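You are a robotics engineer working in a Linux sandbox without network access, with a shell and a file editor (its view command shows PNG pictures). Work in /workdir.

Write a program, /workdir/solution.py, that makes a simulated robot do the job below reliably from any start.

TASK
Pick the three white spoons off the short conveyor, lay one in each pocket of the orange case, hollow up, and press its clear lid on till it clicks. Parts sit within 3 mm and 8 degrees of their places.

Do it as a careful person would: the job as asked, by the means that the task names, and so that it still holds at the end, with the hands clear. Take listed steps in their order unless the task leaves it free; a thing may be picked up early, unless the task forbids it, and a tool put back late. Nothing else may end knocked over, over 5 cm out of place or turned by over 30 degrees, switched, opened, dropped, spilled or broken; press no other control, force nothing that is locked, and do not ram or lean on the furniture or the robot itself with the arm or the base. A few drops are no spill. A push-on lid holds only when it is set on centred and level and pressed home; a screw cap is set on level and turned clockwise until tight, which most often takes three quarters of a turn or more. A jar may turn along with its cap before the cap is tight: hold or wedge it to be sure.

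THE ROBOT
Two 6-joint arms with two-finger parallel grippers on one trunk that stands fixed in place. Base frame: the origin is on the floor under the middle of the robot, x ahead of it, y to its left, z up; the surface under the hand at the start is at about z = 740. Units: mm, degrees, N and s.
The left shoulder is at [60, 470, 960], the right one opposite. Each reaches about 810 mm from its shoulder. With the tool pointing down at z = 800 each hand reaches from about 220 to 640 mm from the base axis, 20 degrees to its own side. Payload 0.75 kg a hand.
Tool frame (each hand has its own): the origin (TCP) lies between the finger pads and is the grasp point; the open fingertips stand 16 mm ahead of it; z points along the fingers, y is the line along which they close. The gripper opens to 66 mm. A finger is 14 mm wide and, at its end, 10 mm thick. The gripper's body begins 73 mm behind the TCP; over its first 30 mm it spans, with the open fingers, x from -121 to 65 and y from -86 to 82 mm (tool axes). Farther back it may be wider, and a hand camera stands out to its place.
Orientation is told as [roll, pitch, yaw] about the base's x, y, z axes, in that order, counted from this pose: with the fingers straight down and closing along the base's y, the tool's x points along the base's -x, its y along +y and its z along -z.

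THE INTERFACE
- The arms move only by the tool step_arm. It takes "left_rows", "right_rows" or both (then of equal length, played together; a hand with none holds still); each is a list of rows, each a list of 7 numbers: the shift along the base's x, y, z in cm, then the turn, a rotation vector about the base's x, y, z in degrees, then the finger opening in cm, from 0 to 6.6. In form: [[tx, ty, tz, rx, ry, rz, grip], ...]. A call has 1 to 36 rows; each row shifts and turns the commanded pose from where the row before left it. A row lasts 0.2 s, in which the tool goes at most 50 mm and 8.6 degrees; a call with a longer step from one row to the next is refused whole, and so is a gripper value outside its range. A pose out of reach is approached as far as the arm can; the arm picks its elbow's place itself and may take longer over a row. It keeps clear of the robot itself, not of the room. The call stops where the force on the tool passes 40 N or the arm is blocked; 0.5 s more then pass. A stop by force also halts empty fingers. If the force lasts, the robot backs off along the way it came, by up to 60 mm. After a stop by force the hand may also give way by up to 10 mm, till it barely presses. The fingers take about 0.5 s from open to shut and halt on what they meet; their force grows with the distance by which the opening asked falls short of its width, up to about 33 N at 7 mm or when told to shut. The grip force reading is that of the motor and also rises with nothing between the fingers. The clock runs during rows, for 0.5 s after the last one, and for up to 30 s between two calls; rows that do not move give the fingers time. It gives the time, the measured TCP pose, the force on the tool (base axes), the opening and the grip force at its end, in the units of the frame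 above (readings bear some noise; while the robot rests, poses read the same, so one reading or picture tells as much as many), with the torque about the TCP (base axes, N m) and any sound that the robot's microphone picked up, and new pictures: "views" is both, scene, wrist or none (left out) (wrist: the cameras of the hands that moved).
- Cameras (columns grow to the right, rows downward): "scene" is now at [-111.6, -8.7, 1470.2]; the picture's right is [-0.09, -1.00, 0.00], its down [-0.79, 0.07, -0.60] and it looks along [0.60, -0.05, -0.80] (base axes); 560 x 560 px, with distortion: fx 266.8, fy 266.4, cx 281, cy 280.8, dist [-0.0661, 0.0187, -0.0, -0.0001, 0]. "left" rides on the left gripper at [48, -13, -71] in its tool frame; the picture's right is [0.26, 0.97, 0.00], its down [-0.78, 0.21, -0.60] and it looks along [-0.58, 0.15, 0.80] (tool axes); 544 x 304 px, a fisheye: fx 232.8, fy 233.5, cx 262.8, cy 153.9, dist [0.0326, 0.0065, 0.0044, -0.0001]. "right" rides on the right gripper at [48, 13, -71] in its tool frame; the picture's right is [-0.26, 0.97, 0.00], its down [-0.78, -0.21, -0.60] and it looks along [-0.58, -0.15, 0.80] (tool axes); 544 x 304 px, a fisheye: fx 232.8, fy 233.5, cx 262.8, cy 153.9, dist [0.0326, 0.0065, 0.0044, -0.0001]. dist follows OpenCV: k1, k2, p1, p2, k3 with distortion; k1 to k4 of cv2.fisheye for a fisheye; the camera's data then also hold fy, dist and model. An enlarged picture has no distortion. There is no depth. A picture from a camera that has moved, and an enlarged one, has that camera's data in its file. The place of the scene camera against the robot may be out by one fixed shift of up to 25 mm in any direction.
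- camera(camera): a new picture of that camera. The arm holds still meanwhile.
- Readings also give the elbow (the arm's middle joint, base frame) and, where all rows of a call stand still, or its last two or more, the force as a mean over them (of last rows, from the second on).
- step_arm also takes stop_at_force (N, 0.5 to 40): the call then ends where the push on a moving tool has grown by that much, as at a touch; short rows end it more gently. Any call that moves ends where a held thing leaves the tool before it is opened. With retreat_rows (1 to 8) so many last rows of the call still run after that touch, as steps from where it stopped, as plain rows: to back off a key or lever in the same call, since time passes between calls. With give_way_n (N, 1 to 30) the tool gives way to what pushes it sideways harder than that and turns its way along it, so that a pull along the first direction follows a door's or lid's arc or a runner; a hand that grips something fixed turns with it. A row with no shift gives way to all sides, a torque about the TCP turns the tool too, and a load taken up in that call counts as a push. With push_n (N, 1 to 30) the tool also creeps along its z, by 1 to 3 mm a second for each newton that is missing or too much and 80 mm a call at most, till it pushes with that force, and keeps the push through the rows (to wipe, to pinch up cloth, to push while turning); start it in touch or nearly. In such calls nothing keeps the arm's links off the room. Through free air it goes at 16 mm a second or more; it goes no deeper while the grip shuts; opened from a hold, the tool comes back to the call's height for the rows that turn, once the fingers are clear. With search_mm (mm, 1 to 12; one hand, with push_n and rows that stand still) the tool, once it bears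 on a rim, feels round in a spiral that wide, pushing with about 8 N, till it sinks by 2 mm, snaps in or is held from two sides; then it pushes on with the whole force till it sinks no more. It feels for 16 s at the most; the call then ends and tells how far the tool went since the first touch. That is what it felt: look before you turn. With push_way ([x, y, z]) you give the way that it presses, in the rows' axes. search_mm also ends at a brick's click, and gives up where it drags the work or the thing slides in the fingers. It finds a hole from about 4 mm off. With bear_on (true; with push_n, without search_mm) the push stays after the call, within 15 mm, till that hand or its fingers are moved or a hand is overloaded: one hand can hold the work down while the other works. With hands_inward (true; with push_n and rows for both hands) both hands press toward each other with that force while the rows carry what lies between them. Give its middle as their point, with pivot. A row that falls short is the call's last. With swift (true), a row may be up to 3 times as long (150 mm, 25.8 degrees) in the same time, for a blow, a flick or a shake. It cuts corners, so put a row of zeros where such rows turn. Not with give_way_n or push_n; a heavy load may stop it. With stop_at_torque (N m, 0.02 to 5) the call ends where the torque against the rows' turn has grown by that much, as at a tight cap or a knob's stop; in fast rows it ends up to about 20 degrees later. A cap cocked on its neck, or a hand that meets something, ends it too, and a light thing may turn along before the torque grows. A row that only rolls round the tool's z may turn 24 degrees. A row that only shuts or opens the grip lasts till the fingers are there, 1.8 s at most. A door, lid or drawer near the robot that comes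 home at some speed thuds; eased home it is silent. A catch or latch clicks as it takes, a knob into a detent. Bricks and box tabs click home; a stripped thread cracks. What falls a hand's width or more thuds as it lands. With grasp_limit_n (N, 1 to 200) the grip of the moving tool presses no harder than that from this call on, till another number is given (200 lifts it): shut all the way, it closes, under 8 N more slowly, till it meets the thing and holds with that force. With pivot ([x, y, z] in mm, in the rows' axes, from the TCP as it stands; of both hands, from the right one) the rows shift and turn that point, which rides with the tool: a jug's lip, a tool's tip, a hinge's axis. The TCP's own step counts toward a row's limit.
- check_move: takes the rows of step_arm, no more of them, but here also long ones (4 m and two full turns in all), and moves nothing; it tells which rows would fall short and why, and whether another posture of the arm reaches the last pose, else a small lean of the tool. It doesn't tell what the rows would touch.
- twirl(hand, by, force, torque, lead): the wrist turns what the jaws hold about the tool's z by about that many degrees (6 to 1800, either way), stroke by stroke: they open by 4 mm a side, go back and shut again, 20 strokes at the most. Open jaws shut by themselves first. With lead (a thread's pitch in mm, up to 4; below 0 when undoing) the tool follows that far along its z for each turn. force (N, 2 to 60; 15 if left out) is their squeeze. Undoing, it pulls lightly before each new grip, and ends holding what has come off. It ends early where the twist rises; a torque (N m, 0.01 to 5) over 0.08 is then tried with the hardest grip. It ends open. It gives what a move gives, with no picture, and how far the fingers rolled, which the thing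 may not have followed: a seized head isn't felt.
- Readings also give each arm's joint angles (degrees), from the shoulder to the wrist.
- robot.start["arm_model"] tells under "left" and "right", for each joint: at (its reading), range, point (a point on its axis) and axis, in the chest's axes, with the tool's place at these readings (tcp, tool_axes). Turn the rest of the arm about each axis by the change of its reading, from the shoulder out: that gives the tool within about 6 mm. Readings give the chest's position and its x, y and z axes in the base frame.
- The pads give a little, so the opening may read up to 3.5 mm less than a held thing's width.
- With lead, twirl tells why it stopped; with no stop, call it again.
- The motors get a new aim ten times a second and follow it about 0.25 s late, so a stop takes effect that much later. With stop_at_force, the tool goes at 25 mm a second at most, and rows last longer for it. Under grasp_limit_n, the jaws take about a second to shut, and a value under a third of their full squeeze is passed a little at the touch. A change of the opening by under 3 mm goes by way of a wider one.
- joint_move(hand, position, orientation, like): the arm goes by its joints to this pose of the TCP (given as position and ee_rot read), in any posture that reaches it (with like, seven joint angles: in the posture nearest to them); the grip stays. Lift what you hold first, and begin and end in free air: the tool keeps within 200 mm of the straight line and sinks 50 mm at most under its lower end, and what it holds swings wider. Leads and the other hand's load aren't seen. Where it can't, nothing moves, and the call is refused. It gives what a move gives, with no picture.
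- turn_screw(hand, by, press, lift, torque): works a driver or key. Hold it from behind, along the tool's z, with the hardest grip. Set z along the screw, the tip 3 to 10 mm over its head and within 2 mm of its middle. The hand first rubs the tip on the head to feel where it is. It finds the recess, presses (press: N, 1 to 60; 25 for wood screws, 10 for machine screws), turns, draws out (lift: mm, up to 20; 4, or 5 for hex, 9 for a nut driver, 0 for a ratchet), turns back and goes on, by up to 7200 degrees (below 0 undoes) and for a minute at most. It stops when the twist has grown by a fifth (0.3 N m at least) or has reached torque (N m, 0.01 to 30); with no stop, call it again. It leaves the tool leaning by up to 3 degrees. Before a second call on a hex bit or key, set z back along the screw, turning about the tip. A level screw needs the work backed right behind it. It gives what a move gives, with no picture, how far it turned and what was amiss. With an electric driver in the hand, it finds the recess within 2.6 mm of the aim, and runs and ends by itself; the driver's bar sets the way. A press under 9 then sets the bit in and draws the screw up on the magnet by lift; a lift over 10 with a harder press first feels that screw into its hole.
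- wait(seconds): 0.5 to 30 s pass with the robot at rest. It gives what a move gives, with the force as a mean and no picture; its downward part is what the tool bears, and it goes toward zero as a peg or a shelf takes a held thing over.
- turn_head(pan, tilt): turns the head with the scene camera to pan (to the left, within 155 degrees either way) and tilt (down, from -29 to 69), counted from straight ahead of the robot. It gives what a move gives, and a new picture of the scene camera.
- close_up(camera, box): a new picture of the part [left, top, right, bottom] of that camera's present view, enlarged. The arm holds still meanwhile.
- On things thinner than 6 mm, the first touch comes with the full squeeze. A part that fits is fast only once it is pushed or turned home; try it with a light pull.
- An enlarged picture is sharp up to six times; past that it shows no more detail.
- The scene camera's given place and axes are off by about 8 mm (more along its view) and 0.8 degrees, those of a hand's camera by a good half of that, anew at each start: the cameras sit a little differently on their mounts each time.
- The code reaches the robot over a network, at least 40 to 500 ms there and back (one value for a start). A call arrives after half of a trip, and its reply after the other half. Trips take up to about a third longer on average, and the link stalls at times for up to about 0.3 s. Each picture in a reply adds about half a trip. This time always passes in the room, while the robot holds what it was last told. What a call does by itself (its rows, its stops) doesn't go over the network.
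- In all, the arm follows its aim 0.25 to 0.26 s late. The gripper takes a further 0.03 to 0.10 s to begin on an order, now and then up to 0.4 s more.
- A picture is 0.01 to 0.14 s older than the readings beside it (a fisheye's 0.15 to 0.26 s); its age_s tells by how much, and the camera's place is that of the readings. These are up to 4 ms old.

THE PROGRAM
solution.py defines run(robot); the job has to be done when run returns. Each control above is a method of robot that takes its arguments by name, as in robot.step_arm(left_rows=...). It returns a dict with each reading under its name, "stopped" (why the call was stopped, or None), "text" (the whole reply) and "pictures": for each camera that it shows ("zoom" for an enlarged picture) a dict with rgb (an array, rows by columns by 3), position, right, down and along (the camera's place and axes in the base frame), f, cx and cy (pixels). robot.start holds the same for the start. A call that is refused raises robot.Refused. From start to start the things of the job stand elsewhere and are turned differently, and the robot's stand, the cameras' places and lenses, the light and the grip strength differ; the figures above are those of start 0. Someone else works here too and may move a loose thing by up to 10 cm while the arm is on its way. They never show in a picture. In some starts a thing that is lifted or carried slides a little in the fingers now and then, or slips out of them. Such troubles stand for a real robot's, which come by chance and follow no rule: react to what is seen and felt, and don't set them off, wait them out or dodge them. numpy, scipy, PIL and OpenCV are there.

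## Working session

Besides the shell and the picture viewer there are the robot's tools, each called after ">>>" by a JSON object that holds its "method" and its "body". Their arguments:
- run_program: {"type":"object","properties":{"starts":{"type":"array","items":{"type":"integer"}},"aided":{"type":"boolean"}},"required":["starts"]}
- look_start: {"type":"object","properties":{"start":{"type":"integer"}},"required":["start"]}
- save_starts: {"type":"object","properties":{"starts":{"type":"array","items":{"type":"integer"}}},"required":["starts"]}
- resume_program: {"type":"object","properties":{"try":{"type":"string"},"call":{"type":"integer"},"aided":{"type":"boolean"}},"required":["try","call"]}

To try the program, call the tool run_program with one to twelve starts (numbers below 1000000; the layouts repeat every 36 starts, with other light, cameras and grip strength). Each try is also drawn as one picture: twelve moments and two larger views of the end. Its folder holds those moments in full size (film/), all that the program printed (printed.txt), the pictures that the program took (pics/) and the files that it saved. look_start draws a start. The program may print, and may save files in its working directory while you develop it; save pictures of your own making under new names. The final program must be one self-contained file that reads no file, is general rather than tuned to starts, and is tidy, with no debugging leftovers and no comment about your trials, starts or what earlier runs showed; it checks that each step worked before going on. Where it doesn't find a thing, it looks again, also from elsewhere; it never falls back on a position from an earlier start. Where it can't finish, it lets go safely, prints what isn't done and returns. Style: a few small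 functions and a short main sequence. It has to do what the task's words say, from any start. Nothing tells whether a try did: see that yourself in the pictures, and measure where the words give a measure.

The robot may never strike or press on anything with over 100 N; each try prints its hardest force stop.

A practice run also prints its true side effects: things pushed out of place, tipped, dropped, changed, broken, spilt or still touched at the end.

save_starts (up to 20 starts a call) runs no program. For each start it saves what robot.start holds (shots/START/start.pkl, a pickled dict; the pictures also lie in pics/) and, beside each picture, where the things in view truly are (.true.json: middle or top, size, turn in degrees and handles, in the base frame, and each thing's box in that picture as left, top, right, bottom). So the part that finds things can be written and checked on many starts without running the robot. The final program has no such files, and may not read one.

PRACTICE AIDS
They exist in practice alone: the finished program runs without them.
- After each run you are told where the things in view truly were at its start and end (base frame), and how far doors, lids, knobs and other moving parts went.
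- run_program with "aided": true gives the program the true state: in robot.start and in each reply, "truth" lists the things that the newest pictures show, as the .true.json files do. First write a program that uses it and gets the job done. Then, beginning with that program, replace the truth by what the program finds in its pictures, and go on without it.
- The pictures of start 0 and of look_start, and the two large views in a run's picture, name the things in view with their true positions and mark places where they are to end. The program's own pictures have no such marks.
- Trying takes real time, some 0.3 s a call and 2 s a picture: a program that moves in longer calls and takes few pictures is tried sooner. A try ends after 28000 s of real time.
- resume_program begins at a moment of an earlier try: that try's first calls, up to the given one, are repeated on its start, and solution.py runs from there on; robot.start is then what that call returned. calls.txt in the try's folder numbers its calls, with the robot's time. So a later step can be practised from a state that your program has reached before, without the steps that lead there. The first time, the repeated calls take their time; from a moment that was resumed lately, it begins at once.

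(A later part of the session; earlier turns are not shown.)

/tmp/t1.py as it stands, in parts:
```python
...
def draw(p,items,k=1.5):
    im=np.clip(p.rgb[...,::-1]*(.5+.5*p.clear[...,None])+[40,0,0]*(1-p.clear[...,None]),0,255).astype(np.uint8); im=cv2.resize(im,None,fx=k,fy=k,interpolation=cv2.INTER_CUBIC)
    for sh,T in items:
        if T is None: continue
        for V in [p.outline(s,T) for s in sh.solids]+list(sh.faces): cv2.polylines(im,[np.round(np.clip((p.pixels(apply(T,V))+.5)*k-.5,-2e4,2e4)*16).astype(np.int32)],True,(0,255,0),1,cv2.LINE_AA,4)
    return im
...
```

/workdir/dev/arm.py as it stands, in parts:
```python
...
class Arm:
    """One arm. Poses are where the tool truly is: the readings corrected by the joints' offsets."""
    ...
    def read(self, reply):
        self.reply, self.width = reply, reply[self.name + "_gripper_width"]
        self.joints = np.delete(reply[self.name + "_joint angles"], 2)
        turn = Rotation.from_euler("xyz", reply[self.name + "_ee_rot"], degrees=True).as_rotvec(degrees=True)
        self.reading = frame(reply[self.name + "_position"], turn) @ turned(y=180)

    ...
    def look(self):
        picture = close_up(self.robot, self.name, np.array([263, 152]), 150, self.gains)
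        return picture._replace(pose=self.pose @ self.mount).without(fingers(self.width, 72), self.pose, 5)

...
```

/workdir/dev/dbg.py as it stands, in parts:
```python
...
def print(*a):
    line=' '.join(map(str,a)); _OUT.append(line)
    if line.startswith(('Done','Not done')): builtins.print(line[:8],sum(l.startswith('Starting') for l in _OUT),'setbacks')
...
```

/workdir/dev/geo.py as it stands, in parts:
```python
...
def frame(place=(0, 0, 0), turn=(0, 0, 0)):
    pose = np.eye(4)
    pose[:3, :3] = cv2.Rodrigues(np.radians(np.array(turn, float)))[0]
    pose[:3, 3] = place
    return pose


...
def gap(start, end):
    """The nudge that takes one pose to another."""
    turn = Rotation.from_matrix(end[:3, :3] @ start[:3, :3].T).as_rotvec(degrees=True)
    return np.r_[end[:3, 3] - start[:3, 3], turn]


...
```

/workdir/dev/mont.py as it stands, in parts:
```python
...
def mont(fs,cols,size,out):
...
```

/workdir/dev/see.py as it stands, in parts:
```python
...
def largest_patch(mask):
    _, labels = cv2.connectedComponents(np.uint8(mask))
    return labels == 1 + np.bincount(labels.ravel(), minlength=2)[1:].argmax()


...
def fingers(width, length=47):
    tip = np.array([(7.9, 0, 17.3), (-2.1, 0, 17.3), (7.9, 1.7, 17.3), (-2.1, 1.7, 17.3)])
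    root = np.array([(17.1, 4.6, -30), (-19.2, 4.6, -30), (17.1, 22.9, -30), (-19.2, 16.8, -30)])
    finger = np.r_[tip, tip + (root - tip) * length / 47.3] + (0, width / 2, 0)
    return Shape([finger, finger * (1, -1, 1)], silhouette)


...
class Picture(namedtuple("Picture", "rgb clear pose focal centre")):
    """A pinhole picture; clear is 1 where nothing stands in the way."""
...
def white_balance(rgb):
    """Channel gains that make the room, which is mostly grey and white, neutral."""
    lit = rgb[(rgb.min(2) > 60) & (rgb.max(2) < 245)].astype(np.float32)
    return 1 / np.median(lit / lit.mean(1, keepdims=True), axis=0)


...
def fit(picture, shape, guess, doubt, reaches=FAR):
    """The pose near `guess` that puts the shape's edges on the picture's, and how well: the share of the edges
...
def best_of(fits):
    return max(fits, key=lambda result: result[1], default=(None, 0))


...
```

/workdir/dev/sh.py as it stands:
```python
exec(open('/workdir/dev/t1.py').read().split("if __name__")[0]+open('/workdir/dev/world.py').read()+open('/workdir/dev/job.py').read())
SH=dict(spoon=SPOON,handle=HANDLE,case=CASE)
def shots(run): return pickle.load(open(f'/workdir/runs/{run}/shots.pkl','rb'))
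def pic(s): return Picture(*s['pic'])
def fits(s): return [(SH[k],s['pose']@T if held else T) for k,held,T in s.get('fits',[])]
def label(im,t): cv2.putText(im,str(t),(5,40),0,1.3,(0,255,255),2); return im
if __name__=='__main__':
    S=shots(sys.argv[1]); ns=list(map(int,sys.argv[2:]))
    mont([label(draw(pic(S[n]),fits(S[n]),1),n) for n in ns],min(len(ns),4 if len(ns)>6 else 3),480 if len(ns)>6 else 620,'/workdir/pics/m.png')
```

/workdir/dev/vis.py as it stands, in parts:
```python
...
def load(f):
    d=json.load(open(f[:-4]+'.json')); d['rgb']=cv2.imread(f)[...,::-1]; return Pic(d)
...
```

```bash
cd /workdir; for s in 54; do echo "== $s"; grep -v "held\|spoon case (" runs/025_start$s/dbg.txt | cut -c1-220 | tail -75; done
```

```text
== 54
      settle 59 3 [-0.1 -1.2  6.5 -0.2 -0.2 -0.1] [-4.3, 2.7, -0.1]
Starting the step again: something holds the fingers up
survey 64 178.7 case (404.3 21.4 740.0 y-81.2 r0.1 p-0.0) lid (377.9 -223.5 740.0 y87.3 r0.0 p-0.0) [(547, -42, 810), (557, -130, 810), (546, 139, 810)] set()
plan 64 spoon left from (545.8 138.6 810.0 y175.6 r0.0 p0.0) lean 10 roll 0 to 0
    67 long spoon (544.2 141.5 809.3 y175.2 r0.0 p0.0) d [-1.6  2.9 -0.7 -0.4] 0.67 true [542.0, 142.0, 814.0] y176.0 t0
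    69 long spoon (545.5 140.8 809.5 y175.1 r0.2 p-0.7) d [ 1.3 -0.7  0.2 -0.1] 0.78 true [542.0, 142.0, 814.0] y176.0 t0
      settle 72 3 [ 0.8  1.2  6.4 -0.2 -0.2 -0.1] [2.1, -2.1, -0.9]
Starting the step again: something holds the fingers up
survey 78 215.7 case (404.3 21.3 740.0 y-81.2 r0.1 p-0.0) lid (377.9 -223.5 740.0 y87.3 r0.0 p-0.0) [(545, 138, 810), (547, -42, 810), (557, -131, 810)] set()
plan 78 spoon right from (556.9 -130.5 810.0 y148.3 r0.0 p0.0) lean 30 roll 0 to (524.9 -185.0 810.0 y165.0 r0.0 p0.0)
    80 long spoon (562.6 -132.0 810.6 y148.6 r0.0 p0.0) d [ 5.7 -1.5  0.7  0.3] 0.75 true [556.0, -132.0, 814.0] y149.0 t0
    82 long spoon (562.8 -131.8 810.7 y148.7 r-2.4 p0.1) d [0.1 0.2 0.1 0.1] 0.78 true [556.0, -132.0, 814.0] y149.0 t0
      settle 86 4 [-0.4  0.1 -0.9  0.   0.1 -0. ] [4.0, 3.7, -3.1]
    gripped 87 32.9 7.7
      settle 91 1 [-1.4 -0.7 -0.5 -0.2  0.2 -0. ] [-4.7, -4.3, 1.5]
survey 96 255.8 case (404.3 21.4 740.0 y-81.2 r0.1 p-0.0) lid (377.9 -223.5 740.0 y87.3 r0.0 p-0.0) [(547, -42, 810), (545, 138, 810), (519, -183, 810)] set()
plan 96 spoon right from (519.1 -182.6 810.0 y165.6 r0.0 p0.0) lean 10 roll 0 to 2
    98 long spoon (524.2 -184.6 811.3 y164.9 r0.0 p0.0) d [ 5.1 -2.   1.3 -0.7] 0.69 true [517.0, -185.0, 814.0] y165.0 t0
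    100 long spoon (524.4 -184.6 811.5 y164.7 r0.7 p1.7) d [ 0.2 -0.   0.3 -0.1] 0.68 true [517.0, -185.0, 814.0] y165.0 t0
      settle 101 1 [ 0.3  0.5  0.2  0.  -0.1 -0.1] [1.7, -0.1, 2.2]
    gripped 102 33.4 7.0
      settle 109 2 [ 0.7  0.4  0.3 -0.2  0.1  0. ] [-7.4, -8.4, 1.4]
      settle 111 2 [ 0.4  0.7 -0.3  0.1  0.   0.1] [4.8, 6.8, -2.8]
    114 long spoon (414.9 -36.6 753.6 y8.3 r1.9 p1.2) d [ 1.5  1.3  0.9 -0.4] 0.81 true [408.0, -37.0, 758.0] y9.0 t0
survey 119 306.6 case (404.3 21.4 740.0 y-81.2 r0.1 p-0.0) lid (377.9 -223.5 740.0 y87.2 r0.0 p-0.0) [(545, 138, 810), (547, -42, 810)] {2}
    122 long spoon (545.1 139.5 809.4 y175.0 r0.0 p0.0) d [-0.3  1.7 -0.7 -0.6] 0.89 true [542.0, 141.0, 814.0] y176.0 t0
      settle 126 3 [ 0.2  0.7  5.8  0.  -0.2 -0.1] [-2.1, 1.4, 0.6]
Starting the step again: something holds the fingers up
survey 132 343.1 case (404.3 21.4 740.0 y-81.2 r0.1 p-0.0) lid (377.9 -223.5 740.0 y87.3 r0.0 p-0.0) [(545, 138, 810), (547, -42, 810)] {2}
plan 132 spoon left from (545.4 137.8 810.0 y175.5 r0.0 p0.0) lean 10 roll 0 to 0
    135 long spoon (544.9 140.0 809.5 y175.0 r0.0 p0.0) d [-0.5  2.2 -0.5 -0.5] 0.70 true [542.0, 141.0, 814.0] y176.0 t0
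    137 long spoon (545.5 140.1 809.4 y175.1 r-0.0 p-0.9) d [ 0.6  0.1 -0.1  0.1] 0.73 true [542.0, 141.0, 814.0] y176.0 t0
      settle 140 3 [-0.   1.   7.1  0.1 -0.1  0. ] [-0.6, 0.6, -0.3]
Starting the step again: something holds the fingers up
survey 146 380.1 case (404.3 21.4 740.0 y-81.2 r0.1 p-0.0) lid (377.9 -223.5 740.0 y87.4 r0.0 p-0.0) [(547, -42, 810), (545, 138, 810)] {2}
plan 146 spoon left from (545.4 137.8 810.0 y175.5 r0.0 p0.0) lean 10 roll 0 to 0
    149 long spoon (544.8 140.3 809.4 y175.1 r0.0 p0.0) d [-0.7  2.5 -0.6 -0.5] 0.70 true [542.0, 141.0, 814.0] y176.0 t0
    151 long spoon (545.6 140.2 809.4 y175.1 r0.1 p-1.1) d [ 0.8 -0.2  0.   0.1] 0.73 true [542.0, 141.0, 814.0] y176.0 t0
      settle 154 3 [-0.2  0.1  6.9  0.3 -0.1  0. ] [-3.1, 1.5, -1.5]
Starting the step again: something holds the fingers up
survey 159 416.3 case (404.3 21.4 740.0 y-81.2 r0.1 p0.0) lid (377.9 -223.4 740.0 y87.2 r0.0 p-0.0) [(547, -42, 810), (546, 136, 810)] {2}
    162 long spoon (552.1 -42.0 810.6 y-72.8 r0.0 p0.0) d [5.2 0.3 0.7 1.3] 0.84 true [545.0, -42.0, 814.0] y-72.0 t0
      settle 165 2 [0.7 0.4 0.9 0.1 0.  0.2] [-11.0, -10.2, 0.2]
    slid 167 right (576.2 -35.0 830.5 y16.3 r0.0 p30.0) [-46.4 -12.4   0. ]
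survey 172 455.5 case (404.3 21.4 740.0 y-81.2 r0.1 p-0.0) lid (377.9 -223.5 740.0 y87.2 r0.0 p-0.0) [(512, -49, 810), (546, 136, 810)] {2}
plan 172 spoon right from (512.1 -48.6 809.9 y-80.8 r0.0 p0.0) lean 20 roll 0 to (524.9 -185.0 810.0 y-60.0 r0.0 p0.0)
    174 long spoon (515.8 -48.1 811.1 y-80.6 r0.0 p0.0) d [3.7 0.5 1.2 0.2] 0.77 true [509.0, -48.0, 814.0] y-80.0 t0
    176 long spoon (516.0 -47.9 811.3 y-80.7 r-1.4 p-0.8) d [ 0.2  0.2  0.1 -0.1] 0.78 true [509.0, -48.0, 814.0] y-80.0 t0
      settle 181 5 [-0.   0.5  0.3 -0.   0.1  0.1] [-7.0, -4.2, 0.8]
    gripped 182 32.6 7.0
      settle 186 1 [ 0.6 -0.5  0.7  0.1 -0.1 -0.2] [1.7, 0.2, 3.3]
survey 191 491.7 case (404.3 21.4 740.0 y-81.1 r0.1 p0.0) lid (377.8 -223.5 740.0 y87.2 r-0.0 p-0.0) [(520, -183, 810), (546, 136, 810)] {2}
plan 191 spoon right from (520.1 -183.5 809.9 y-60.1 r0.0 p0.0) lean 20 roll 0 to 1
    193 long spoon (524.6 -185.8 810.2 y-60.3 r0.0 p0.0) d [ 4.5 -2.3  0.3 -0.2] 0.81 true [519.0, -186.0, 814.0] y-60.0 t0
    195 long spoon (525.4 -186.2 811.0 y-60.5 r1.9 p2.5) d [ 0.8 -0.4  0.8 -0.2] 0.82 true [519.0, -186.0, 814.0] y-60.0 t0
      settle 198 3 [ 0.6  0.8  0.3 -0.  -0.2  0. ] [4.6, 4.9, -1.9]
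    gripped 199 33.2 7.3
      settle 205 1 [ 0.4 -0.7  0.4  0.2 -0.4  0.1] [-6.3, -10.3, 2.6]
      settle 206 1 [ 0.3 -1.  -0.3 -0.3  0.   0.1] [-6.3, -10.3, 2.9]
    209 long spoon (405.2 20.0 753.6 y8.1 r0.3 p1.5) d [ 1.3 -1.5  1.2 -0.8] 0.81 true [398.0, 20.0, 758.0] y9.0 t0
survey 214 538.1 case (404.3 21.4 740.0 y-81.2 r0.1 p-0.0) lid (377.9 -223.5 740.0 y87.2 r0.0 p-0.0) [(546, 136, 810)] {1, 2}
    217 long spoon (544.2 138.2 809.1 y177.0 r0.0 p0.0) d [-1.4  2.5 -0.9 -0.5] 0.89 true [542.0, 139.0, 814.0] y178.0 t0
      settle 221 3 [-1.3  0.   4.9 -0.1 -0.1 -0.1] [-2.8, 1.2, -0.6]
Starting the step again: something holds the fingers up
survey 227 573.8 case (404.4 21.4 740.0 y-81.2 r0.1 p-0.0) lid (377.9 -223.5 740.0 y87.1 r0.0 p-0.0) [] {1, 2}
Starting the step again: the case, the lid or a white spoon is not to be seen
survey 239 616.2 case (404.3 21.4 740.0 y-81.2 r0.1 p-0.0) lid (377.9 -223.5 740.0 y87.4 r0.0 p-0.0) [] {1, 2}
Starting the step again: the case, the lid or a white spoon is not to be seen
survey 251 660.3 case (404.3 21.4 740.0 y-81.1 r0.1 p-0.0) lid (377.9 -223.5 740.0 y87.2 r0.0 p-0.0) [] {1, 2}
Starting the step again: the case, the lid or a white spoon is not to be seen
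survey 263 704.9 case (404.3 21.4 740.0 y-81.2 r0.1 p-0.0) lid (377.9 -223.5 740.0 y87.4 r0.0 p-0.0) [] {1, 2}
Starting the step again: the case, the lid or a white spoon is not to be seen
survey 275 747.3 case (404.3 21.3 740.0 y-81.1 r0.1 p-0.0) lid (377.9 -223.5 740.0 y87.2 r0.0 p-0.0) [] {1, 2}
Starting the step again: the case, the lid or a white spoon is not to be seen
Not done: 2 of 3 spoons are in their pockets, and the lid is not pressed on.
```

```bash
cd /workdir; export OMP_NUM_THREADS=1; (python3 dev/rp.py 025_start54 160 &  python3 dev/rp.py 025_start57; wait); python3 dev/sh.py 025_start54 67 69 122 135 137; cat dev/t9.py; cat dev/t18.py
```

```text
exec(open('/workdir/dev/t4.py').read().split("if __name__=='__main__':\n  for n")[0])
exec(open('/workdir/dev/job.py').read())
_e=easiest
def easiest(c,p): globals()['COST']=c.min(); return _e(c,p)
def scene2(n):
    p=scene(n); cx=p.belt[0,3]; sc=[T for T in p.scorched if abs(yaw_of(T)-38)<3][0]; cy=round((sc[1,3]-95)/50)*50
    if len(p.scorched)<2: p.scorched.append(frame((cx,cy-200,810),(0,0,-160)))
    p.belt=frame((cx-9,cy,TABLE)); p.conveyor=Shape([box(67,295,0,70),box(67,33,0,78,317)],None); p.spoons=[lying(T,810) for T in p.white]; p.filled=set(); p.setbacks=0
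    g=np.array([(x,y,6) for x in range(-34,35) for y in range(-17,18) if (x/34)**2+(y/17)**2<1.]); p.scorched=np.concatenate([apply(T,g) for T in p.scorched])
    return p
def desc(part,G): return f"lean{np.degrees(np.arcsin(G[2,0])):.0f}"+(f" roll{np.degrees(np.arcsin(G[2,1])):.0f}" if abs(G[2,1])>.01 else '')
f=lambda T:(int(T[0,3]),int(T[1,3]),int(T[2,3]),int(yaw_of(T)))
if __name__=='__main__':
 for n in map(int,sys.argv[1:]) if len(sys.argv)>1 else range(36):
    p=scene2(n); o=[]; t0=time.time(); C0=p.case
    if p.overhang(p.case)>-10:
        E=effort(p,A_RAKE,[p.case@frame((30*np.sign(p.case[0,0]),1.4,14),(0,0,90))],p.relief())
        while p.overhang(p.case)>-14:
            sx=np.sign(p.case[0,0]); sy=-np.sign(p.case[0,1]); p.case=p.case@frame((0,.81*sy,0),(0,0,sx*sy*57.3/156))
        o.append(f'drag {gap(C0,p.case)[[0,1,5]].round()} {E.min():.1f}')
    for k in range(12):
        free=[k for k in range(3) if k not in p.filled]
        try:
          if free and (e:=effort(p,A_SPOON,p.spoons,p.relief()).min())>1.6:
            a,G,sh=plan_push(p,p.spoons[0]); o.append(f'SLIDE {e:.1f} {a.name[0]} {desc(0,G)} {COST:.1f} {f(p.spoons[0])} {sh[:2]}'); p.spoons[0]=frame(sh*(1-8/norm(sh)))@p.spoons[0]
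          elif free:
            a,S,G,g=plan(p,A_SPOON,p.spoons,p.case@POCKETS[free]); p.spoons=[T for T in p.spoons if T is not S]
            if np.ndim(g): p.spoons.append(g); o.append(f'{a.name[0]} {desc(A_SPOON,G)} {COST:.1f} {f(S)}->{f(g)}')
            else: p.filled.add(free[g]); o.append(f'{a.name[0]} {desc(A_SPOON,G)} {COST:.1f}')
          else:
            a,S,G,g=plan(p,THE_LID,[p.lid],p.case@SEATS)
            o.append(f'LID {a.name[0]} {desc(THE_LID,G)} {COST:.1f}'+(f'{f(S)}->{f(g)}' if np.ndim(g) else ''))
            if np.ndim(g): p.lid=g
            else: break
        except Setback as e: o.append('FAIL '+str(e)+str([f(T) for T in p.spoons])); break
    print(n,' | '.join(o),round(time.time()-t0))
"""overview pictures of a run: t18.py RUN n..  (n = call of the 2nd close-up)"""
exec(open('/workdir/dev/sh.py').read().split("if __name__=='__main__':\n    S=")[0])
L=pickle.load(open(f'/workdir/runs/{sys.argv[1]}/log.pkl','rb'))
class Replay:
    def __init__(s,L): s.L=L; s.i=0; s.start=L[0][2]
    def __getattr__(s,k):
        def g(**kw):
            s.i+=1; assert s.L[s.i][0]==k,(s.i,k,s.L[s.i][0]); return s.L[s.i][2]
        return g
Arm.park=lambda a:None
R=Replay(L); place=Workplace(R); first=next(i for i,c in enumerate(L) if c[0]=='close_up' and c[1]['camera']=='scene'); R.i=first-1
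C=[t for t in L[0][2]['truth'] if t['name']=='spoon case'][0]; C=frame((*C['centre'][:2],740),(0,0,C['yaw']))
place.head_fix=C@inv(place.find_case(place.overview(),ROUGH)); REC=[]; _fit=fit; out=[]
def fit(p,sh,*a,**k):
    r=_fit(p,sh,*a,**k); REC.append((sh,r)); return r
for n in map(int,sys.argv[2:]):
    R.i=n-2; REC.clear(); place.survey(); place.choose_spoons(.3); print([T[:3,3].round() for T in place.spoons]); R.i=n-2; top=place.overview()
    for sh,(T,sc) in REC:
        if sc>.28 and sh is SPOON: print(n,'spoon' if sh is SPOON else 'lid' if sh is HANDLE else 'case',T[:3,3].round(1),round(yaw_of(T)),round(sc,2),np.degrees(np.arcsin(T[2,:2])).round())
    print([(t["centre"],t["yaw"],t["tilt"]) for t in L[n][2]["truth"] if t["name"]=="long spoon"])
    things=[(CASE,place.case),(HANDLE,place.lid)]+[(SPOON,T) for T in place.spoons]
    out.append(label(np.ascontiguousarray(draw(top,things,2)[400:2000,100:1040]),n))
cv2.imwrite('/workdir/pics/m.png',np.hstack(out))
```

View /workdir/pics/m.png

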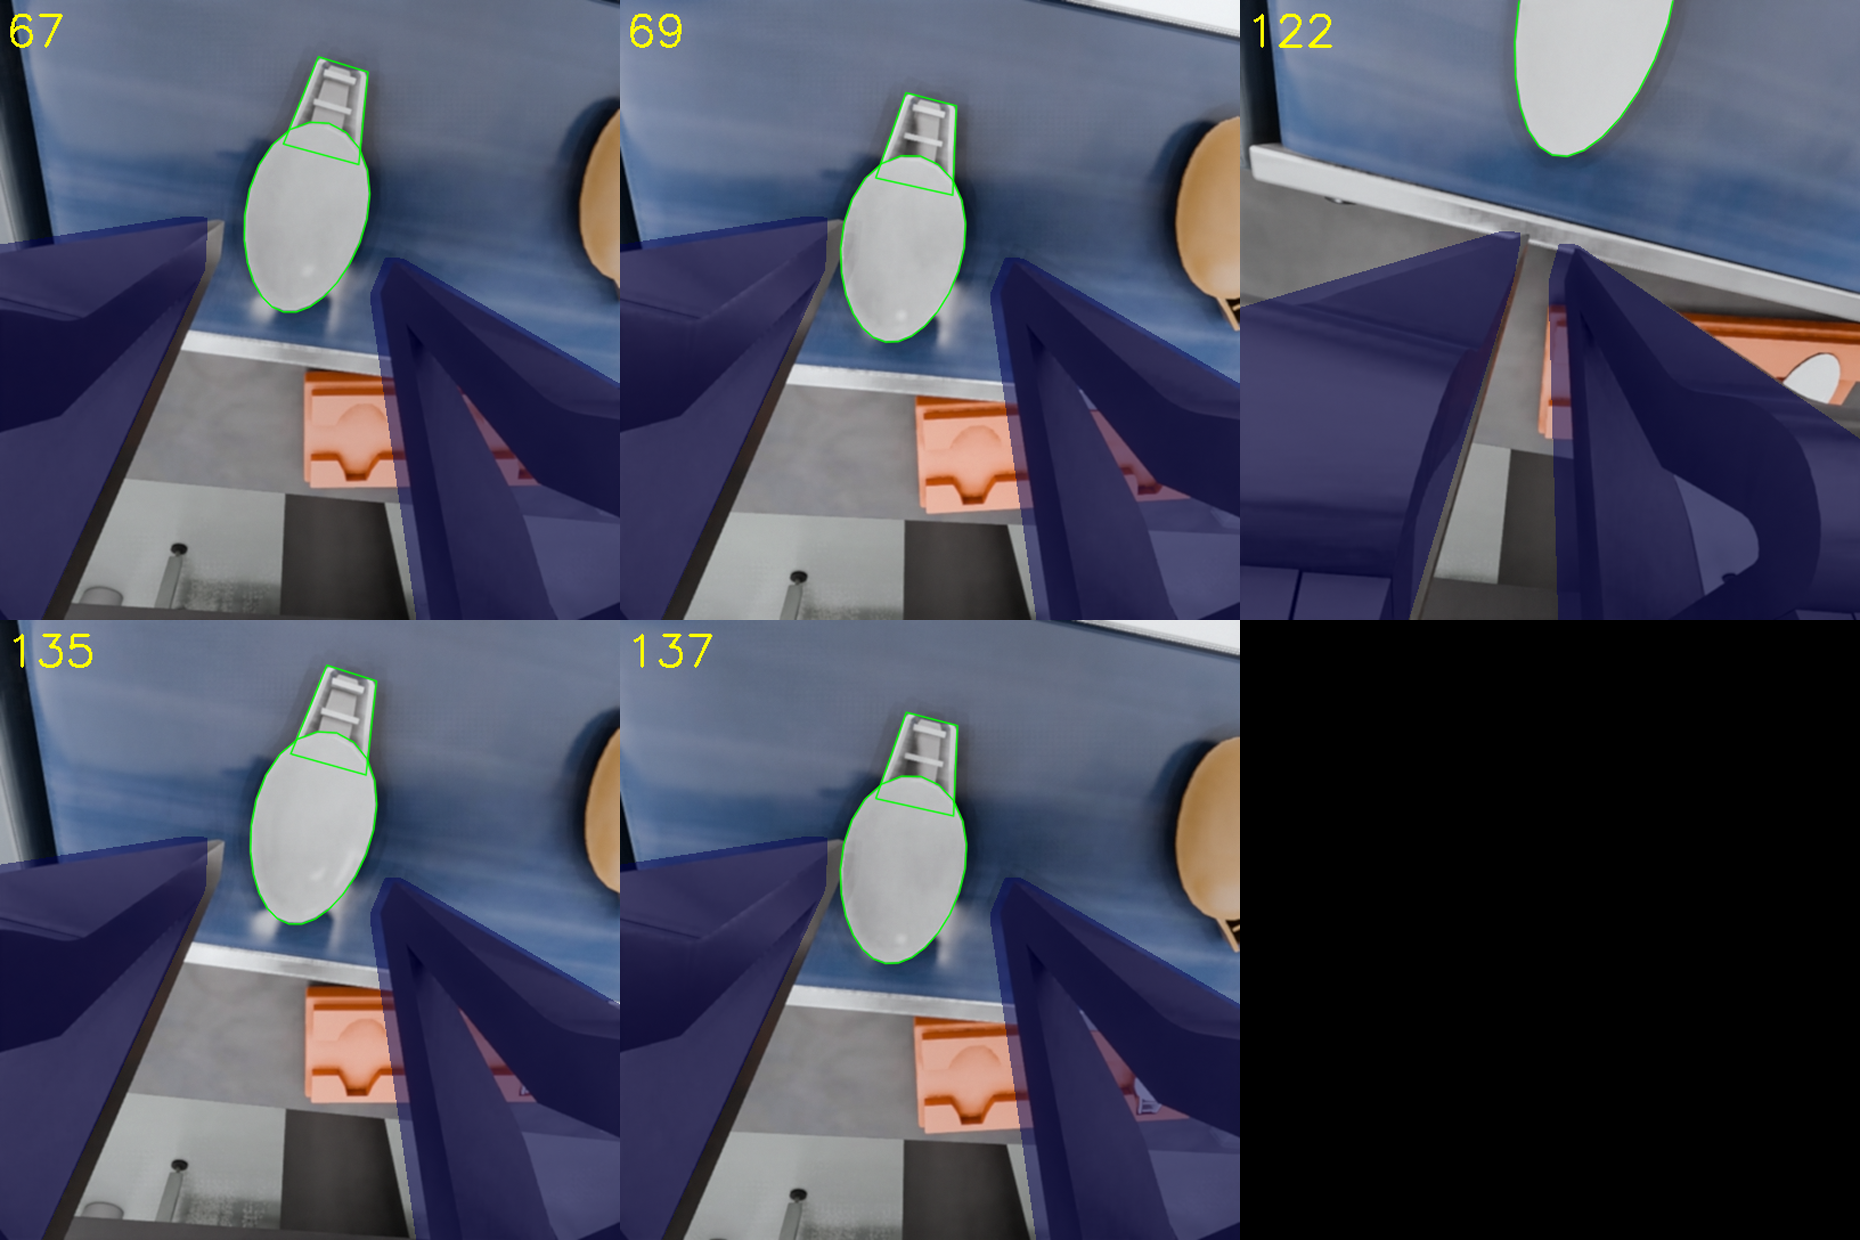

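```bash
cd /workdir; export OMP_NUM_THREADS=1; grep -h calibrated runs/025_start*/dbg.txt | cut -c1-250; head -12 runs/025_start54/calls.txt | cut -c1-100; sed -n 1,200p dev/t1.py | head -40; cat > dev/c1.py <<'E'
"""finger calibration pictures: c1.py RUN.."""
exec(open('/workdir/dev/sh.py').read().split("if __name__=='__main__':\n    S=")[0])
class Replay:
    def __init__(s,L): s.L=L; s.i=0; s.start=L[0][2]
    def __getattr__(s,k):
        def g(**kw):
            s.i+=1; assert s.L[s.i][0]==k,(s.i,k,s.L[s.i][0]); return s.L[s.i][2]
        return g
def cal_pics(run):
    f=f'/workdir/runs/{run}/cal.pkl'
    if not os.path.exists(f):
        L=pickle.load(open(f'/workdir/runs/{run}/log.pkl','rb')); R=Replay(L); out={}
        for name in ('left','right'):
            i=next(i for i,c in enumerate(L) if c[0]=='close_up' and c[1]['camera']==name)
            a=Arm(R,name); j=max(k for k in range(i) if L[k][0]=='step_arm'); a.read(L[j][2]); R.i=i-1
            p=a.look(); out[name]=(tuple(p),a.given_mount,a.width)
        pickle.dump(out,open(f,'wb'))
    return pickle.load(open(f,'rb'))
import os
if __name__=='__main__':
  out=[]
  for run in sys.argv[1:]:
    for name,(p,mount,width) in cal_pics(run).items():
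        picture=Picture(*p); shape=fingers(width); gains=white_balance(picture.rgb); doubt=(6,6,6,.6,.6,.6)
        picture=picture._replace(rgb=picture.rgb*gains,clear=np.ones_like(picture.clear),pose=mount)
        fs=[fit(picture,shape,frame(mount[:3,2]*shift),doubt,(24,16,10,6,3,3)) for shift in (-12,0,12)]
        print(run,name,[(gap(mount,inv(T)@mount).round(1),round(s,2)) for T,s in fs])
        seen,_=best_of(fs); seen,s=fit(picture,shape._replace(tint=lambda rgb:-rgb.mean(2)/255),seen,doubt,(3,3)); print(gap(mount,inv(seen)@mount).round(1),s)
        out.append(label(draw(picture,[(shape,seen)],1),run[4:]+name))
  mont(out,2,900,'/workdir/pics/m.png')
E
python3 dev/c1.py 025_start54
```

```text
calibrated 35 [array([ 2.1,  0.1, -0. , -4.2, -1.9, -1.9]), array([ 0.8, -0.1,  0. , -1.6, -1.1,  0.1])] [array([-4.5,  1. ,  2.4,  0.1, -0. ,  0.1]), array([ 1.5,  3.7, -1.5,  0.2,  0.2, -0.1])]
calibrated 36 [array([-1.4, -0.3, -0. ,  5.1, -0.2, -1.2]), array([-0.5, -0.2,  0.1,  0.2,  1.6, -1.9])] [array([ 1.5, -2.1, -0. , -0.4,  0.5,  0. ]), array([ 0.1, -0.4, 10.5,  0.2,  0.3,  0.5])]
calibrated 35 [array([ 1.1, -0.1,  0.1, -3.8,  0.5, -1.5]), array([-0.2, -0.2, -0.2,  0.4,  1.4, -2.7])] [array([-1.4,  1.6, -3.9, -0.1,  0.5, -0.2]), array([-8.6, -4.5,  5.3, -0.2,  0.4,  0.1])]
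calibrated 37 [array([ 0.2, -0.9,  0.3, -1.3, -1. ,  1.7]), array([-0. , -0.4,  0.1,  0.3, -1.9,  3.8])] [array([-4.3,  8.2, 12.9, -0.1,  0.2,  1.9]), array([-1.3, -1.8,  6.6, -0. ,  0.3, -0.2])]
calibrated 35 [array([ 0.3, -0.1,  0.1, -0.3,  1.6,  2.5]), array([-0.2,  0.1,  0.1,  0.3,  2. , -0.7])] [array([-3.5, -0.2, -0.7, -0.2,  0.4, -0.3]), array([-1.5, -3.7,  3.3,  0.4,  0.2, -0.3])]
calibrated 35 [array([ 0.4, -0.2,  0. , -0.1, -1.5,  3. ]), array([-0.8, -0.1,  0.2,  1.1,  0.3, -4.6])] [array([-3.4,  3.2,  6.9, -0.2,  0.6, -0.6]), array([-3.1, -0.6,  6.9,  0.1,  0. ,  0.5])]
calibrated 39 [array([-0.2, -0.3,  0.1,  1.3, -1.4,  0.9]), array([ 0.4,  0. ,  0.1, -2.4,  0. ,  0.8])] [array([-0.4, -1.5,  8.8, -0.1, -0. ,  0.9]), array([ 4.4,  0.7, -4.1,  0.3, -0.1, -0.1])]
calibrated 35 [array([-0.3, -0.2,  0.1,  1. , -1.4, -2. ]), array([-0. , -0.1,  0. , -0.6, -0.1,  1.8])] [array([ 1. ,  2.9,  1.8,  0.4,  0.2, -0.6]), array([-3.1, -0.9,  4.1, -0.4,  0.5,  0.2])]
1 1.2 s turn_head
2 5.1 s step_arm
3 5.4 s close_up
4 8.8 s step_arm
5 12.1 s step_arm
6 12.4 s close_up
7 15.9 s step_arm
8 16.2 s close_up
9 19.4 s step_arm
10 19.6 s close_up
11 20.0 s close_up
12 29.2 s step_arm
import sys; sys.path.insert(0,'/workdir/dev')
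exec(open('/workdir/dev/geo.py').read()+open('/workdir/dev/see.py').read()+open('/workdir/dev/arm.py').read())
import pickle,time
from mont import mont
np.set_printoptions(suppress=True,precision=2,linewidth=200)
def draw(p,items,k=1.5):
    im=np.clip(p.rgb[...,::-1]*(.5+.5*p.clear[...,None])+[40,0,0]*(1-p.clear[...,None]),0,255).astype(np.uint8); im=cv2.resize(im,None,fx=k,fy=k,interpolation=cv2.INTER_CUBIC)
    for sh,T in items:
        if T is None: continue
        for V in [p.outline(s,T) for s in sh.solids]+list(sh.faces): cv2.polylines(im,[np.round(np.clip((p.pixels(apply(T,V))+.5)*k-.5,-2e4,2e4)*16).astype(np.int32)],True,(0,255,0),1,cv2.LINE_AA,4)
    return im
def mk(d,g=1): 
    rgb=np.float32(d['rgb']*g); return Picture(rgb,np.ones_like(rgb[...,0]),camera_pose(d),d['f'],np.array([d['cx'],d['cy']]))
def rd(last,h): return frame(last[h+'_position'],Rotation.from_euler('xyz',last[h+'_ee_rot'],degrees=True).as_rotvec(degrees=True))@turned(y=180)
if __name__=='__main__':
  out=[]
  for s in(1,19,15):
    for tag,r,last,cmd in pickle.load(open(f'/workdir/runs/007_start{s}/log.pkl','rb')):
        if tag.startswith('fing') and 'zoom' in r['pictures']:
            d=r['pictures']['zoom']; h=min(('left','right'),key=lambda h:norm(np.subtract(d['position'],last[h+'_position']))); w=last[h+'_gripper_width']
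            g=white_balance(d['rgb']); p=mk(d,g); p=p._replace(pose=inv(rd(last,h))@p.pose); t=time.time()
            fs=[fit(p,fingers(w),frame(p.pose[:3,2]*k),(6,6,6,.6,.6,.6),(24,16,10,6,3,3)) for k in(-12,0,12)]
            T,sc=max(fs,key=lambda f:f[1]); print(s,h,w,g,[round(f[1],2) for f in fs],gap(p.pose,inv(T)@p.pose),round(time.time()-t,2))
            if w>60: out.append(draw(p.without(fingers(w,72),T,5),[(fingers(w),T)]))
  mont(out[:6],3,450,'/workdir/pics/m.png')
025_start54 left [(array([-4.3,  7.4, 12.4, -0.3,  0.3,  1.6]), np.float64(0.66)), (array([-1.7,  1.9,  2.5, -0.4,  0.5,  0.1]), np.float64(0.35)), (array([ 0.3, -1.2, -4.9,  0.1,  0.6, -0.6]), np.float64(0.3))]
[-4.3  8.2 12.9 -0.1  0.2  1.9] 0.6710079947315908
025_start54 right [(array([-4.4, -0.7, 14.9, -0.1,  0.2,  0.4]), np.float64(0.27)), (array([-1.9, -1.9,  8.4,  0.1,  0.2, -0.2]), np.float64(0.32)), (array([ 0.8, -3.2,  1.1,  0.4,  0.1, -0.8]), np.float64(0.27))]
[-1.3 -1.7  6.6  0.   0.3 -0.2] 0.6687375084080082
```

View /workdir/pics/m.png

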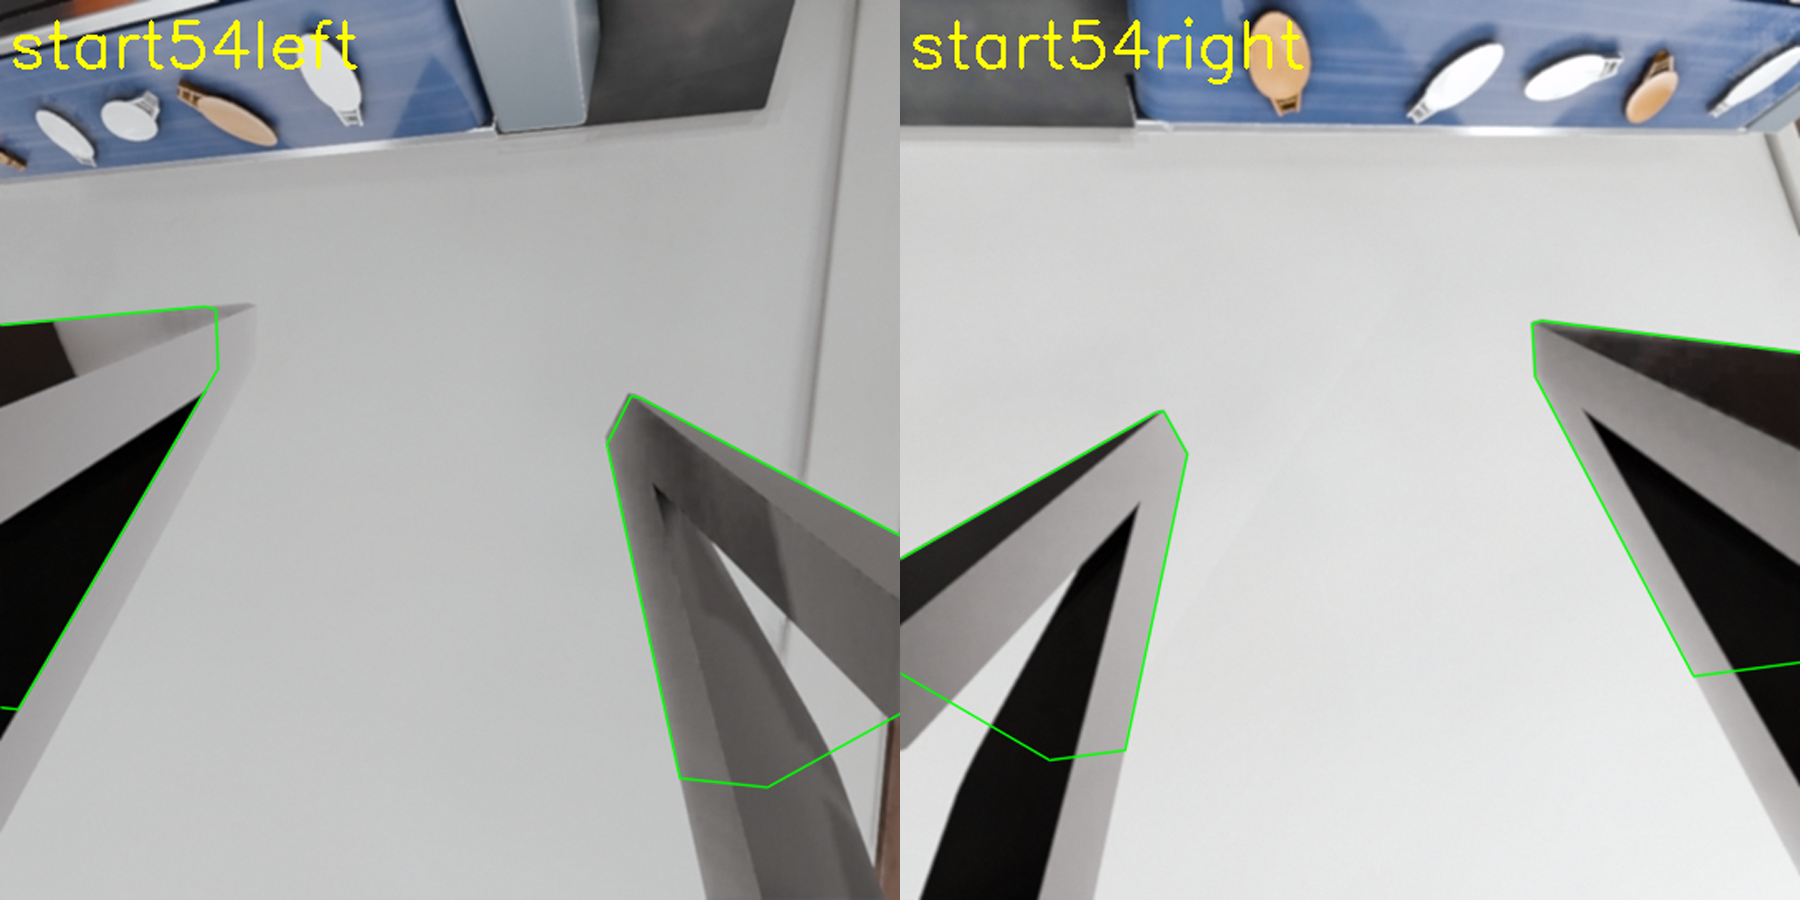

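```bash
cd /workdir; export OMP_NUM_THREADS=1; cat > dev/c2.py <<'E'
exec(open('/workdir/dev/c1.py').read().split("import os\nif __name__")[0]); import os,glob
def sil2(rgb):
    grey=cv2.GaussianBlur(rgb.mean(2),(0,0),1.5)
    slope=np.hypot(*np.gradient(grey))
    wall=largest_patch(cv2.morphologyEx(np.uint8((slope<max(.6,4*np.percentile(slope,40)))&(grey>.8*np.percentile(grey,70))),cv2.MORPH_OPEN,np.ones((5,5))))
    return 1-cv2.dilate(np.float32(wall),np.ones((5,5)))
out=[]; res=[]
for d in sorted(glob.glob('/workdir/runs/02[0-9]_*/log.pkl')):
    run=d.split('/')[-2]
    try: P=cal_pics(run)
    except Exception as e: print(run,e); continue
    for name,(p,mount,width) in P.items():
        picture=Picture(*p); gains=white_balance(picture.rgb); doubt=(6,6,6,.6,.6,.6)
        picture=picture._replace(rgb=picture.rgb*gains,clear=np.ones_like(picture.clear),pose=mount); o=[]
        for t in (silhouette,sil2):
            shape=fingers(width)._replace(tint=t)
            seen,s0=best_of(fit(picture,shape,frame(mount[:3,2]*shift),doubt,(24,16,10,6,3,3)) for shift in (-12,0,12))
            seen,s=fit(picture,shape._replace(tint=lambda rgb:-rgb.mean(2)/255),seen,doubt,(3,3)); o.append((gap(mount,inv(seen)@mount),s0,s))
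        g=cv2.GaussianBlur(picture.rgb.mean(2),(0,0),1.5); sl=np.hypot(*np.gradient(g))
        print(run,name[0],f'{o[0][1]:.2f} {o[0][2]:.2f} | {o[1][1]:.2f} {o[1][2]:.2f} diff {norm((o[0][0]-o[1][0])[:3]):.1f} p40 {np.percentile(sl,40):.2f}',o[1][0].round(1))
        if o[1][1]<.7 or o[1][2]<.7: out.append(label(draw(picture._replace(clear=sil2(picture.rgb)),[(shape,seen)],1),run+name))
if out: mont(out[:12],4,450,'/workdir/pics/m.png')
E
time python3 dev/c2.py
```

```text
020_start108 
020_start115 
020_start116 
020_start119 
020_start120 
020_start122 
020_start125 
020_start136 
020_start138 
020_start139 
020_start141 
020_start143 
021_start37 l 0.62 0.65 | 0.52 0.46 diff 3.3 p40 0.14 [ 2.3  5.2 -5.2  0.2  0.6  0.2]
021_start37 r 0.67 0.66 | 0.65 0.68 diff 0.1 p40 0.11 [-1.8  4.9  3.8 -0.2  0.2  0.3]
022_start36 l 0.63 0.65 | 0.59 0.41 diff 3.2 p40 0.15 [ 1.4  0.6 -8.4 -0.   0.2 -0. ]
022_start36 r 0.63 0.64 | 0.61 0.49 diff 1.8 p40 0.15 [ 5.9 -3.1  0.4 -0.2  0.2  0.6]
022_start38 l 0.66 0.67 | 0.62 0.68 diff 0.1 p40 0.13 [-4.5  0.9  2.4  0.  -0.   0.1]
022_start38 r 0.64 0.65 | 0.61 0.41 diff 2.6 p40 0.13 [ 2.5  2.9 -3.8  0.2  0.2 -0.4]
022_start39 l 0.64 0.67 | 0.62 0.44 diff 1.8 p40 0.13 [ 2.2 -1.5 -1.6 -0.3  0.5  0.3]
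022_start39 r 0.69 0.70 | 0.65 0.71 diff 0.0 p40 0.13 [ 0.1 -0.4 10.5  0.2  0.3  0.5]
022_start47 l 0.64 0.67 | 0.60 0.44 diff 2.4 p40 0.12 [ 1.1  1.5 -3.6  0.   0.3 -0.1]
022_start47 r 0.65 0.68 | 0.61 0.66 diff 0.1 p40 0.11 [-1.  -3.9  2.1  0.1 -0.2 -0. ]
023_start36 l 0.63 0.65 | 0.59 0.41 diff 3.3 p40 0.15 [ 1.5  0.7 -8.5 -0.   0.2  0. ]
023_start36 r 0.63 0.64 | 0.61 0.49 diff 1.8 p40 0.15 [ 5.9 -3.1  0.4 -0.2  0.2  0.6]
023_start44 l 0.64 0.66 | 0.60 0.42 diff 2.6 p40 0.13 [ 3.4  1.3 -6.3  0.1 -0.   0.1]
023_start44 r 0.64 0.65 | 0.61 0.39 diff 2.7 p40 0.12 [ 2.6  4.4 -3.3 -0.1 -0.  -0.1]
023_start45 l 0.70 0.71 | 0.64 0.70 diff 0.0 p40 0.13 [-7.3  4.8  5.7  0.2 -0.2 -0.7]
023_start45 r 0.65 0.66 | 0.62 0.66 diff 0.2 p40 0.13 [ 1.7  0.6 -0.  -0.2  0.6 -0.5]
023_start47 l 0.64 0.67 | 0.60 0.43 diff 2.3 p40 0.12 [ 1.1  1.5 -3.6  0.   0.3 -0.1]
023_start47 r 0.65 0.67 | 0.61 0.68 diff 0.1 p40 0.11 [-1.  -3.9  2.1  0.2 -0.2 -0. ]
023_start52 l 0.65 0.66 | 0.56 0.42 diff 2.4 p40 0.12 [ 1.3 -2.1 -1.2 -0.1 -0.2  0.7]
023_start52 r 0.68 0.68 | 0.64 0.69 diff 0.2 p40 0.12 [ 0.  -3.4  7.5  0.6  0.2  0.2]
023_start66 l 0.65 0.66 | 0.62 0.44 diff 2.2 p40 0.13 [ 1.5  1.  -1.6  0.2  0.   0.3]
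023_start66 r 0.67 0.67 | 0.64 0.45 diff 2.3 p40 0.13 [-2.6  1.4  3.  -0.4 -0.  -0.2]
024_start36 l 0.63 0.66 | 0.59 0.41 diff 3.4 p40 0.15 [ 1.5  0.7 -8.6 -0.   0.2 -0. ]
024_start36 r 0.63 0.64 | 0.60 0.49 diff 1.8 p40 0.15 [ 5.9 -3.1  0.4 -0.2  0.2  0.6]
024_start38 l 0.66 0.68 | 0.62 0.67 diff 0.0 p40 0.13 [-4.5  1.   2.4  0.  -0.   0.1]
024_start38 r 0.64 0.65 | 0.61 0.41 diff 2.6 p40 0.13 [ 2.5  2.9 -3.8  0.2  0.2 -0.4]
024_start39 l 0.64 0.67 | 0.62 0.44 diff 2.2 p40 0.13 [ 2.3 -1.4 -1.9 -0.3  0.5  0.3]
024_start39 r 0.69 0.70 | 0.65 0.69 diff 0.2 p40 0.13 [ 0.1 -0.5 10.4  0.2  0.3  0.5]
024_start44 l 0.64 0.66 | 0.60 0.42 diff 2.7 p40 0.13 [ 3.4  1.3 -6.4  0.1 -0.   0.1]
024_start44 r 0.64 0.65 | 0.61 0.39 diff 2.9 p40 0.12 [ 2.7  4.3 -3.5 -0.2 -0.  -0.1]
024_start45 l 0.70 0.71 | 0.64 0.48 diff 1.1 p40 0.13 [-7.   5.2  4.8  0.3 -0.2 -0.6]
024_start45 r 0.65 0.66 | 0.62 0.65 diff 0.1 p40 0.13 [ 1.7  0.6  0.1 -0.2  0.6 -0.4]
024_start47 l 0.64 0.67 | 0.60 0.44 diff 2.4 p40 0.12 [ 1.1  1.5 -3.7  0.   0.3 -0.1]
024_start47 r 0.65 0.67 | 0.61 0.68 diff 0.1 p40 0.11 [-1.  -3.9  2.1  0.2 -0.2 -0. ]
024_start52 l 0.65 0.66 | 0.56 0.42 diff 2.4 p40 0.12 [ 1.3 -2.1 -1.2 -0.1 -0.2  0.7]
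024_start52 r 0.68 0.68 | 0.64 0.69 diff 0.2 p40 0.12 [ 0.  -3.4  7.5  0.6  0.2  0.2]
024_start66 l 0.65 0.66 | 0.62 0.44 diff 2.2 p40 0.13 [ 1.5  1.  -1.6  0.2  0.   0.3]
024_start66 r 0.67 0.67 | 0.64 0.45 diff 2.4 p40 0.13 [-2.5  1.3  2.9 -0.4 -0.  -0.2]
025_start38 l 0.66 0.68 | 0.62 0.66 diff 0.0 p40 0.13 [-4.5  1.   2.4  0.  -0.   0.1]
025_start38 r 0.64 0.65 | 0.61 0.41 diff 1.8 p40 0.13 [ 2.2  3.2 -3.1  0.2  0.2 -0.3]
025_start39 l 0.64 0.67 | 0.62 0.44 diff 2.5 p40 0.13 [ 2.4 -1.4 -2.2 -0.4  0.5  0.3]
025_start39 r 0.69 0.70 | 0.65 0.69 diff 0.3 p40 0.13 [ 0.2 -0.6 10.4  0.2  0.2  0.4]
025_start42 l 0.63 0.66 | 0.60 0.42 diff 2.5 p40 0.12 [-0.5  2.4 -6.1 -0.   0.5  0. ]
025_start42 r 0.70 0.73 | 0.65 0.47 diff 2.2 p40 0.12 [-8.  -5.   3.2 -0.2  0.4 -0. ]
025_start54 l 0.66 0.67 | 0.56 0.54 diff 10.2 p40 0.13 [-2.1  2.4  4.8 -0.8  0.2  0.3]
025_start54 r 0.32 0.67 | 0.63 0.68 diff 0.0 p40 0.14 [-1.3 -1.8  6.6  0.   0.3 -0.2]
025_start57 l 0.65 0.68 | 0.53 0.66 diff 0.1 p40 0.16 [-3.5 -0.2 -0.7 -0.2  0.3 -0.3]
025_start57 r 0.64 0.67 | 0.59 0.68 diff 0.1 p40 0.13 [-1.4 -3.8  3.2  0.3  0.2 -0.3]
025_start59 l 0.70 0.69 | 0.64 0.68 diff 0.1 p40 0.12 [-3.3  3.3  6.9 -0.2  0.5 -0.5]
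025_start59 r 0.68 0.69 | 0.63 0.58 diff 1.1 p40 0.12 [-2.7 -1.2  6.  -0.  -0.   0.3]
025_start69 l 0.48 0.62 | 0.40 0.62 diff 0.1 p40 0.15 [ 0.1 -3.   6.7 -0.1 -0.   0.4]
025_start69 r 0.50 0.65 | 0.57 0.65 diff 0.2 p40 0.13 [ 4.5  0.7 -4.4  0.3 -0.1 -0.1]
025_start70 l 0.65 0.65 | 0.60 0.47 diff 3.6 p40 0.13 [ 2.3  4.  -1.4  0.4  0.2 -0.1]
025_start70 r 0.67 0.69 | 0.64 0.69 diff 0.0 p40 0.15 [-3.1 -0.9  4.1 -0.4  0.5  0.2]
real	0m47.541s
user	0m35.192s
sys	0m12.215s
```

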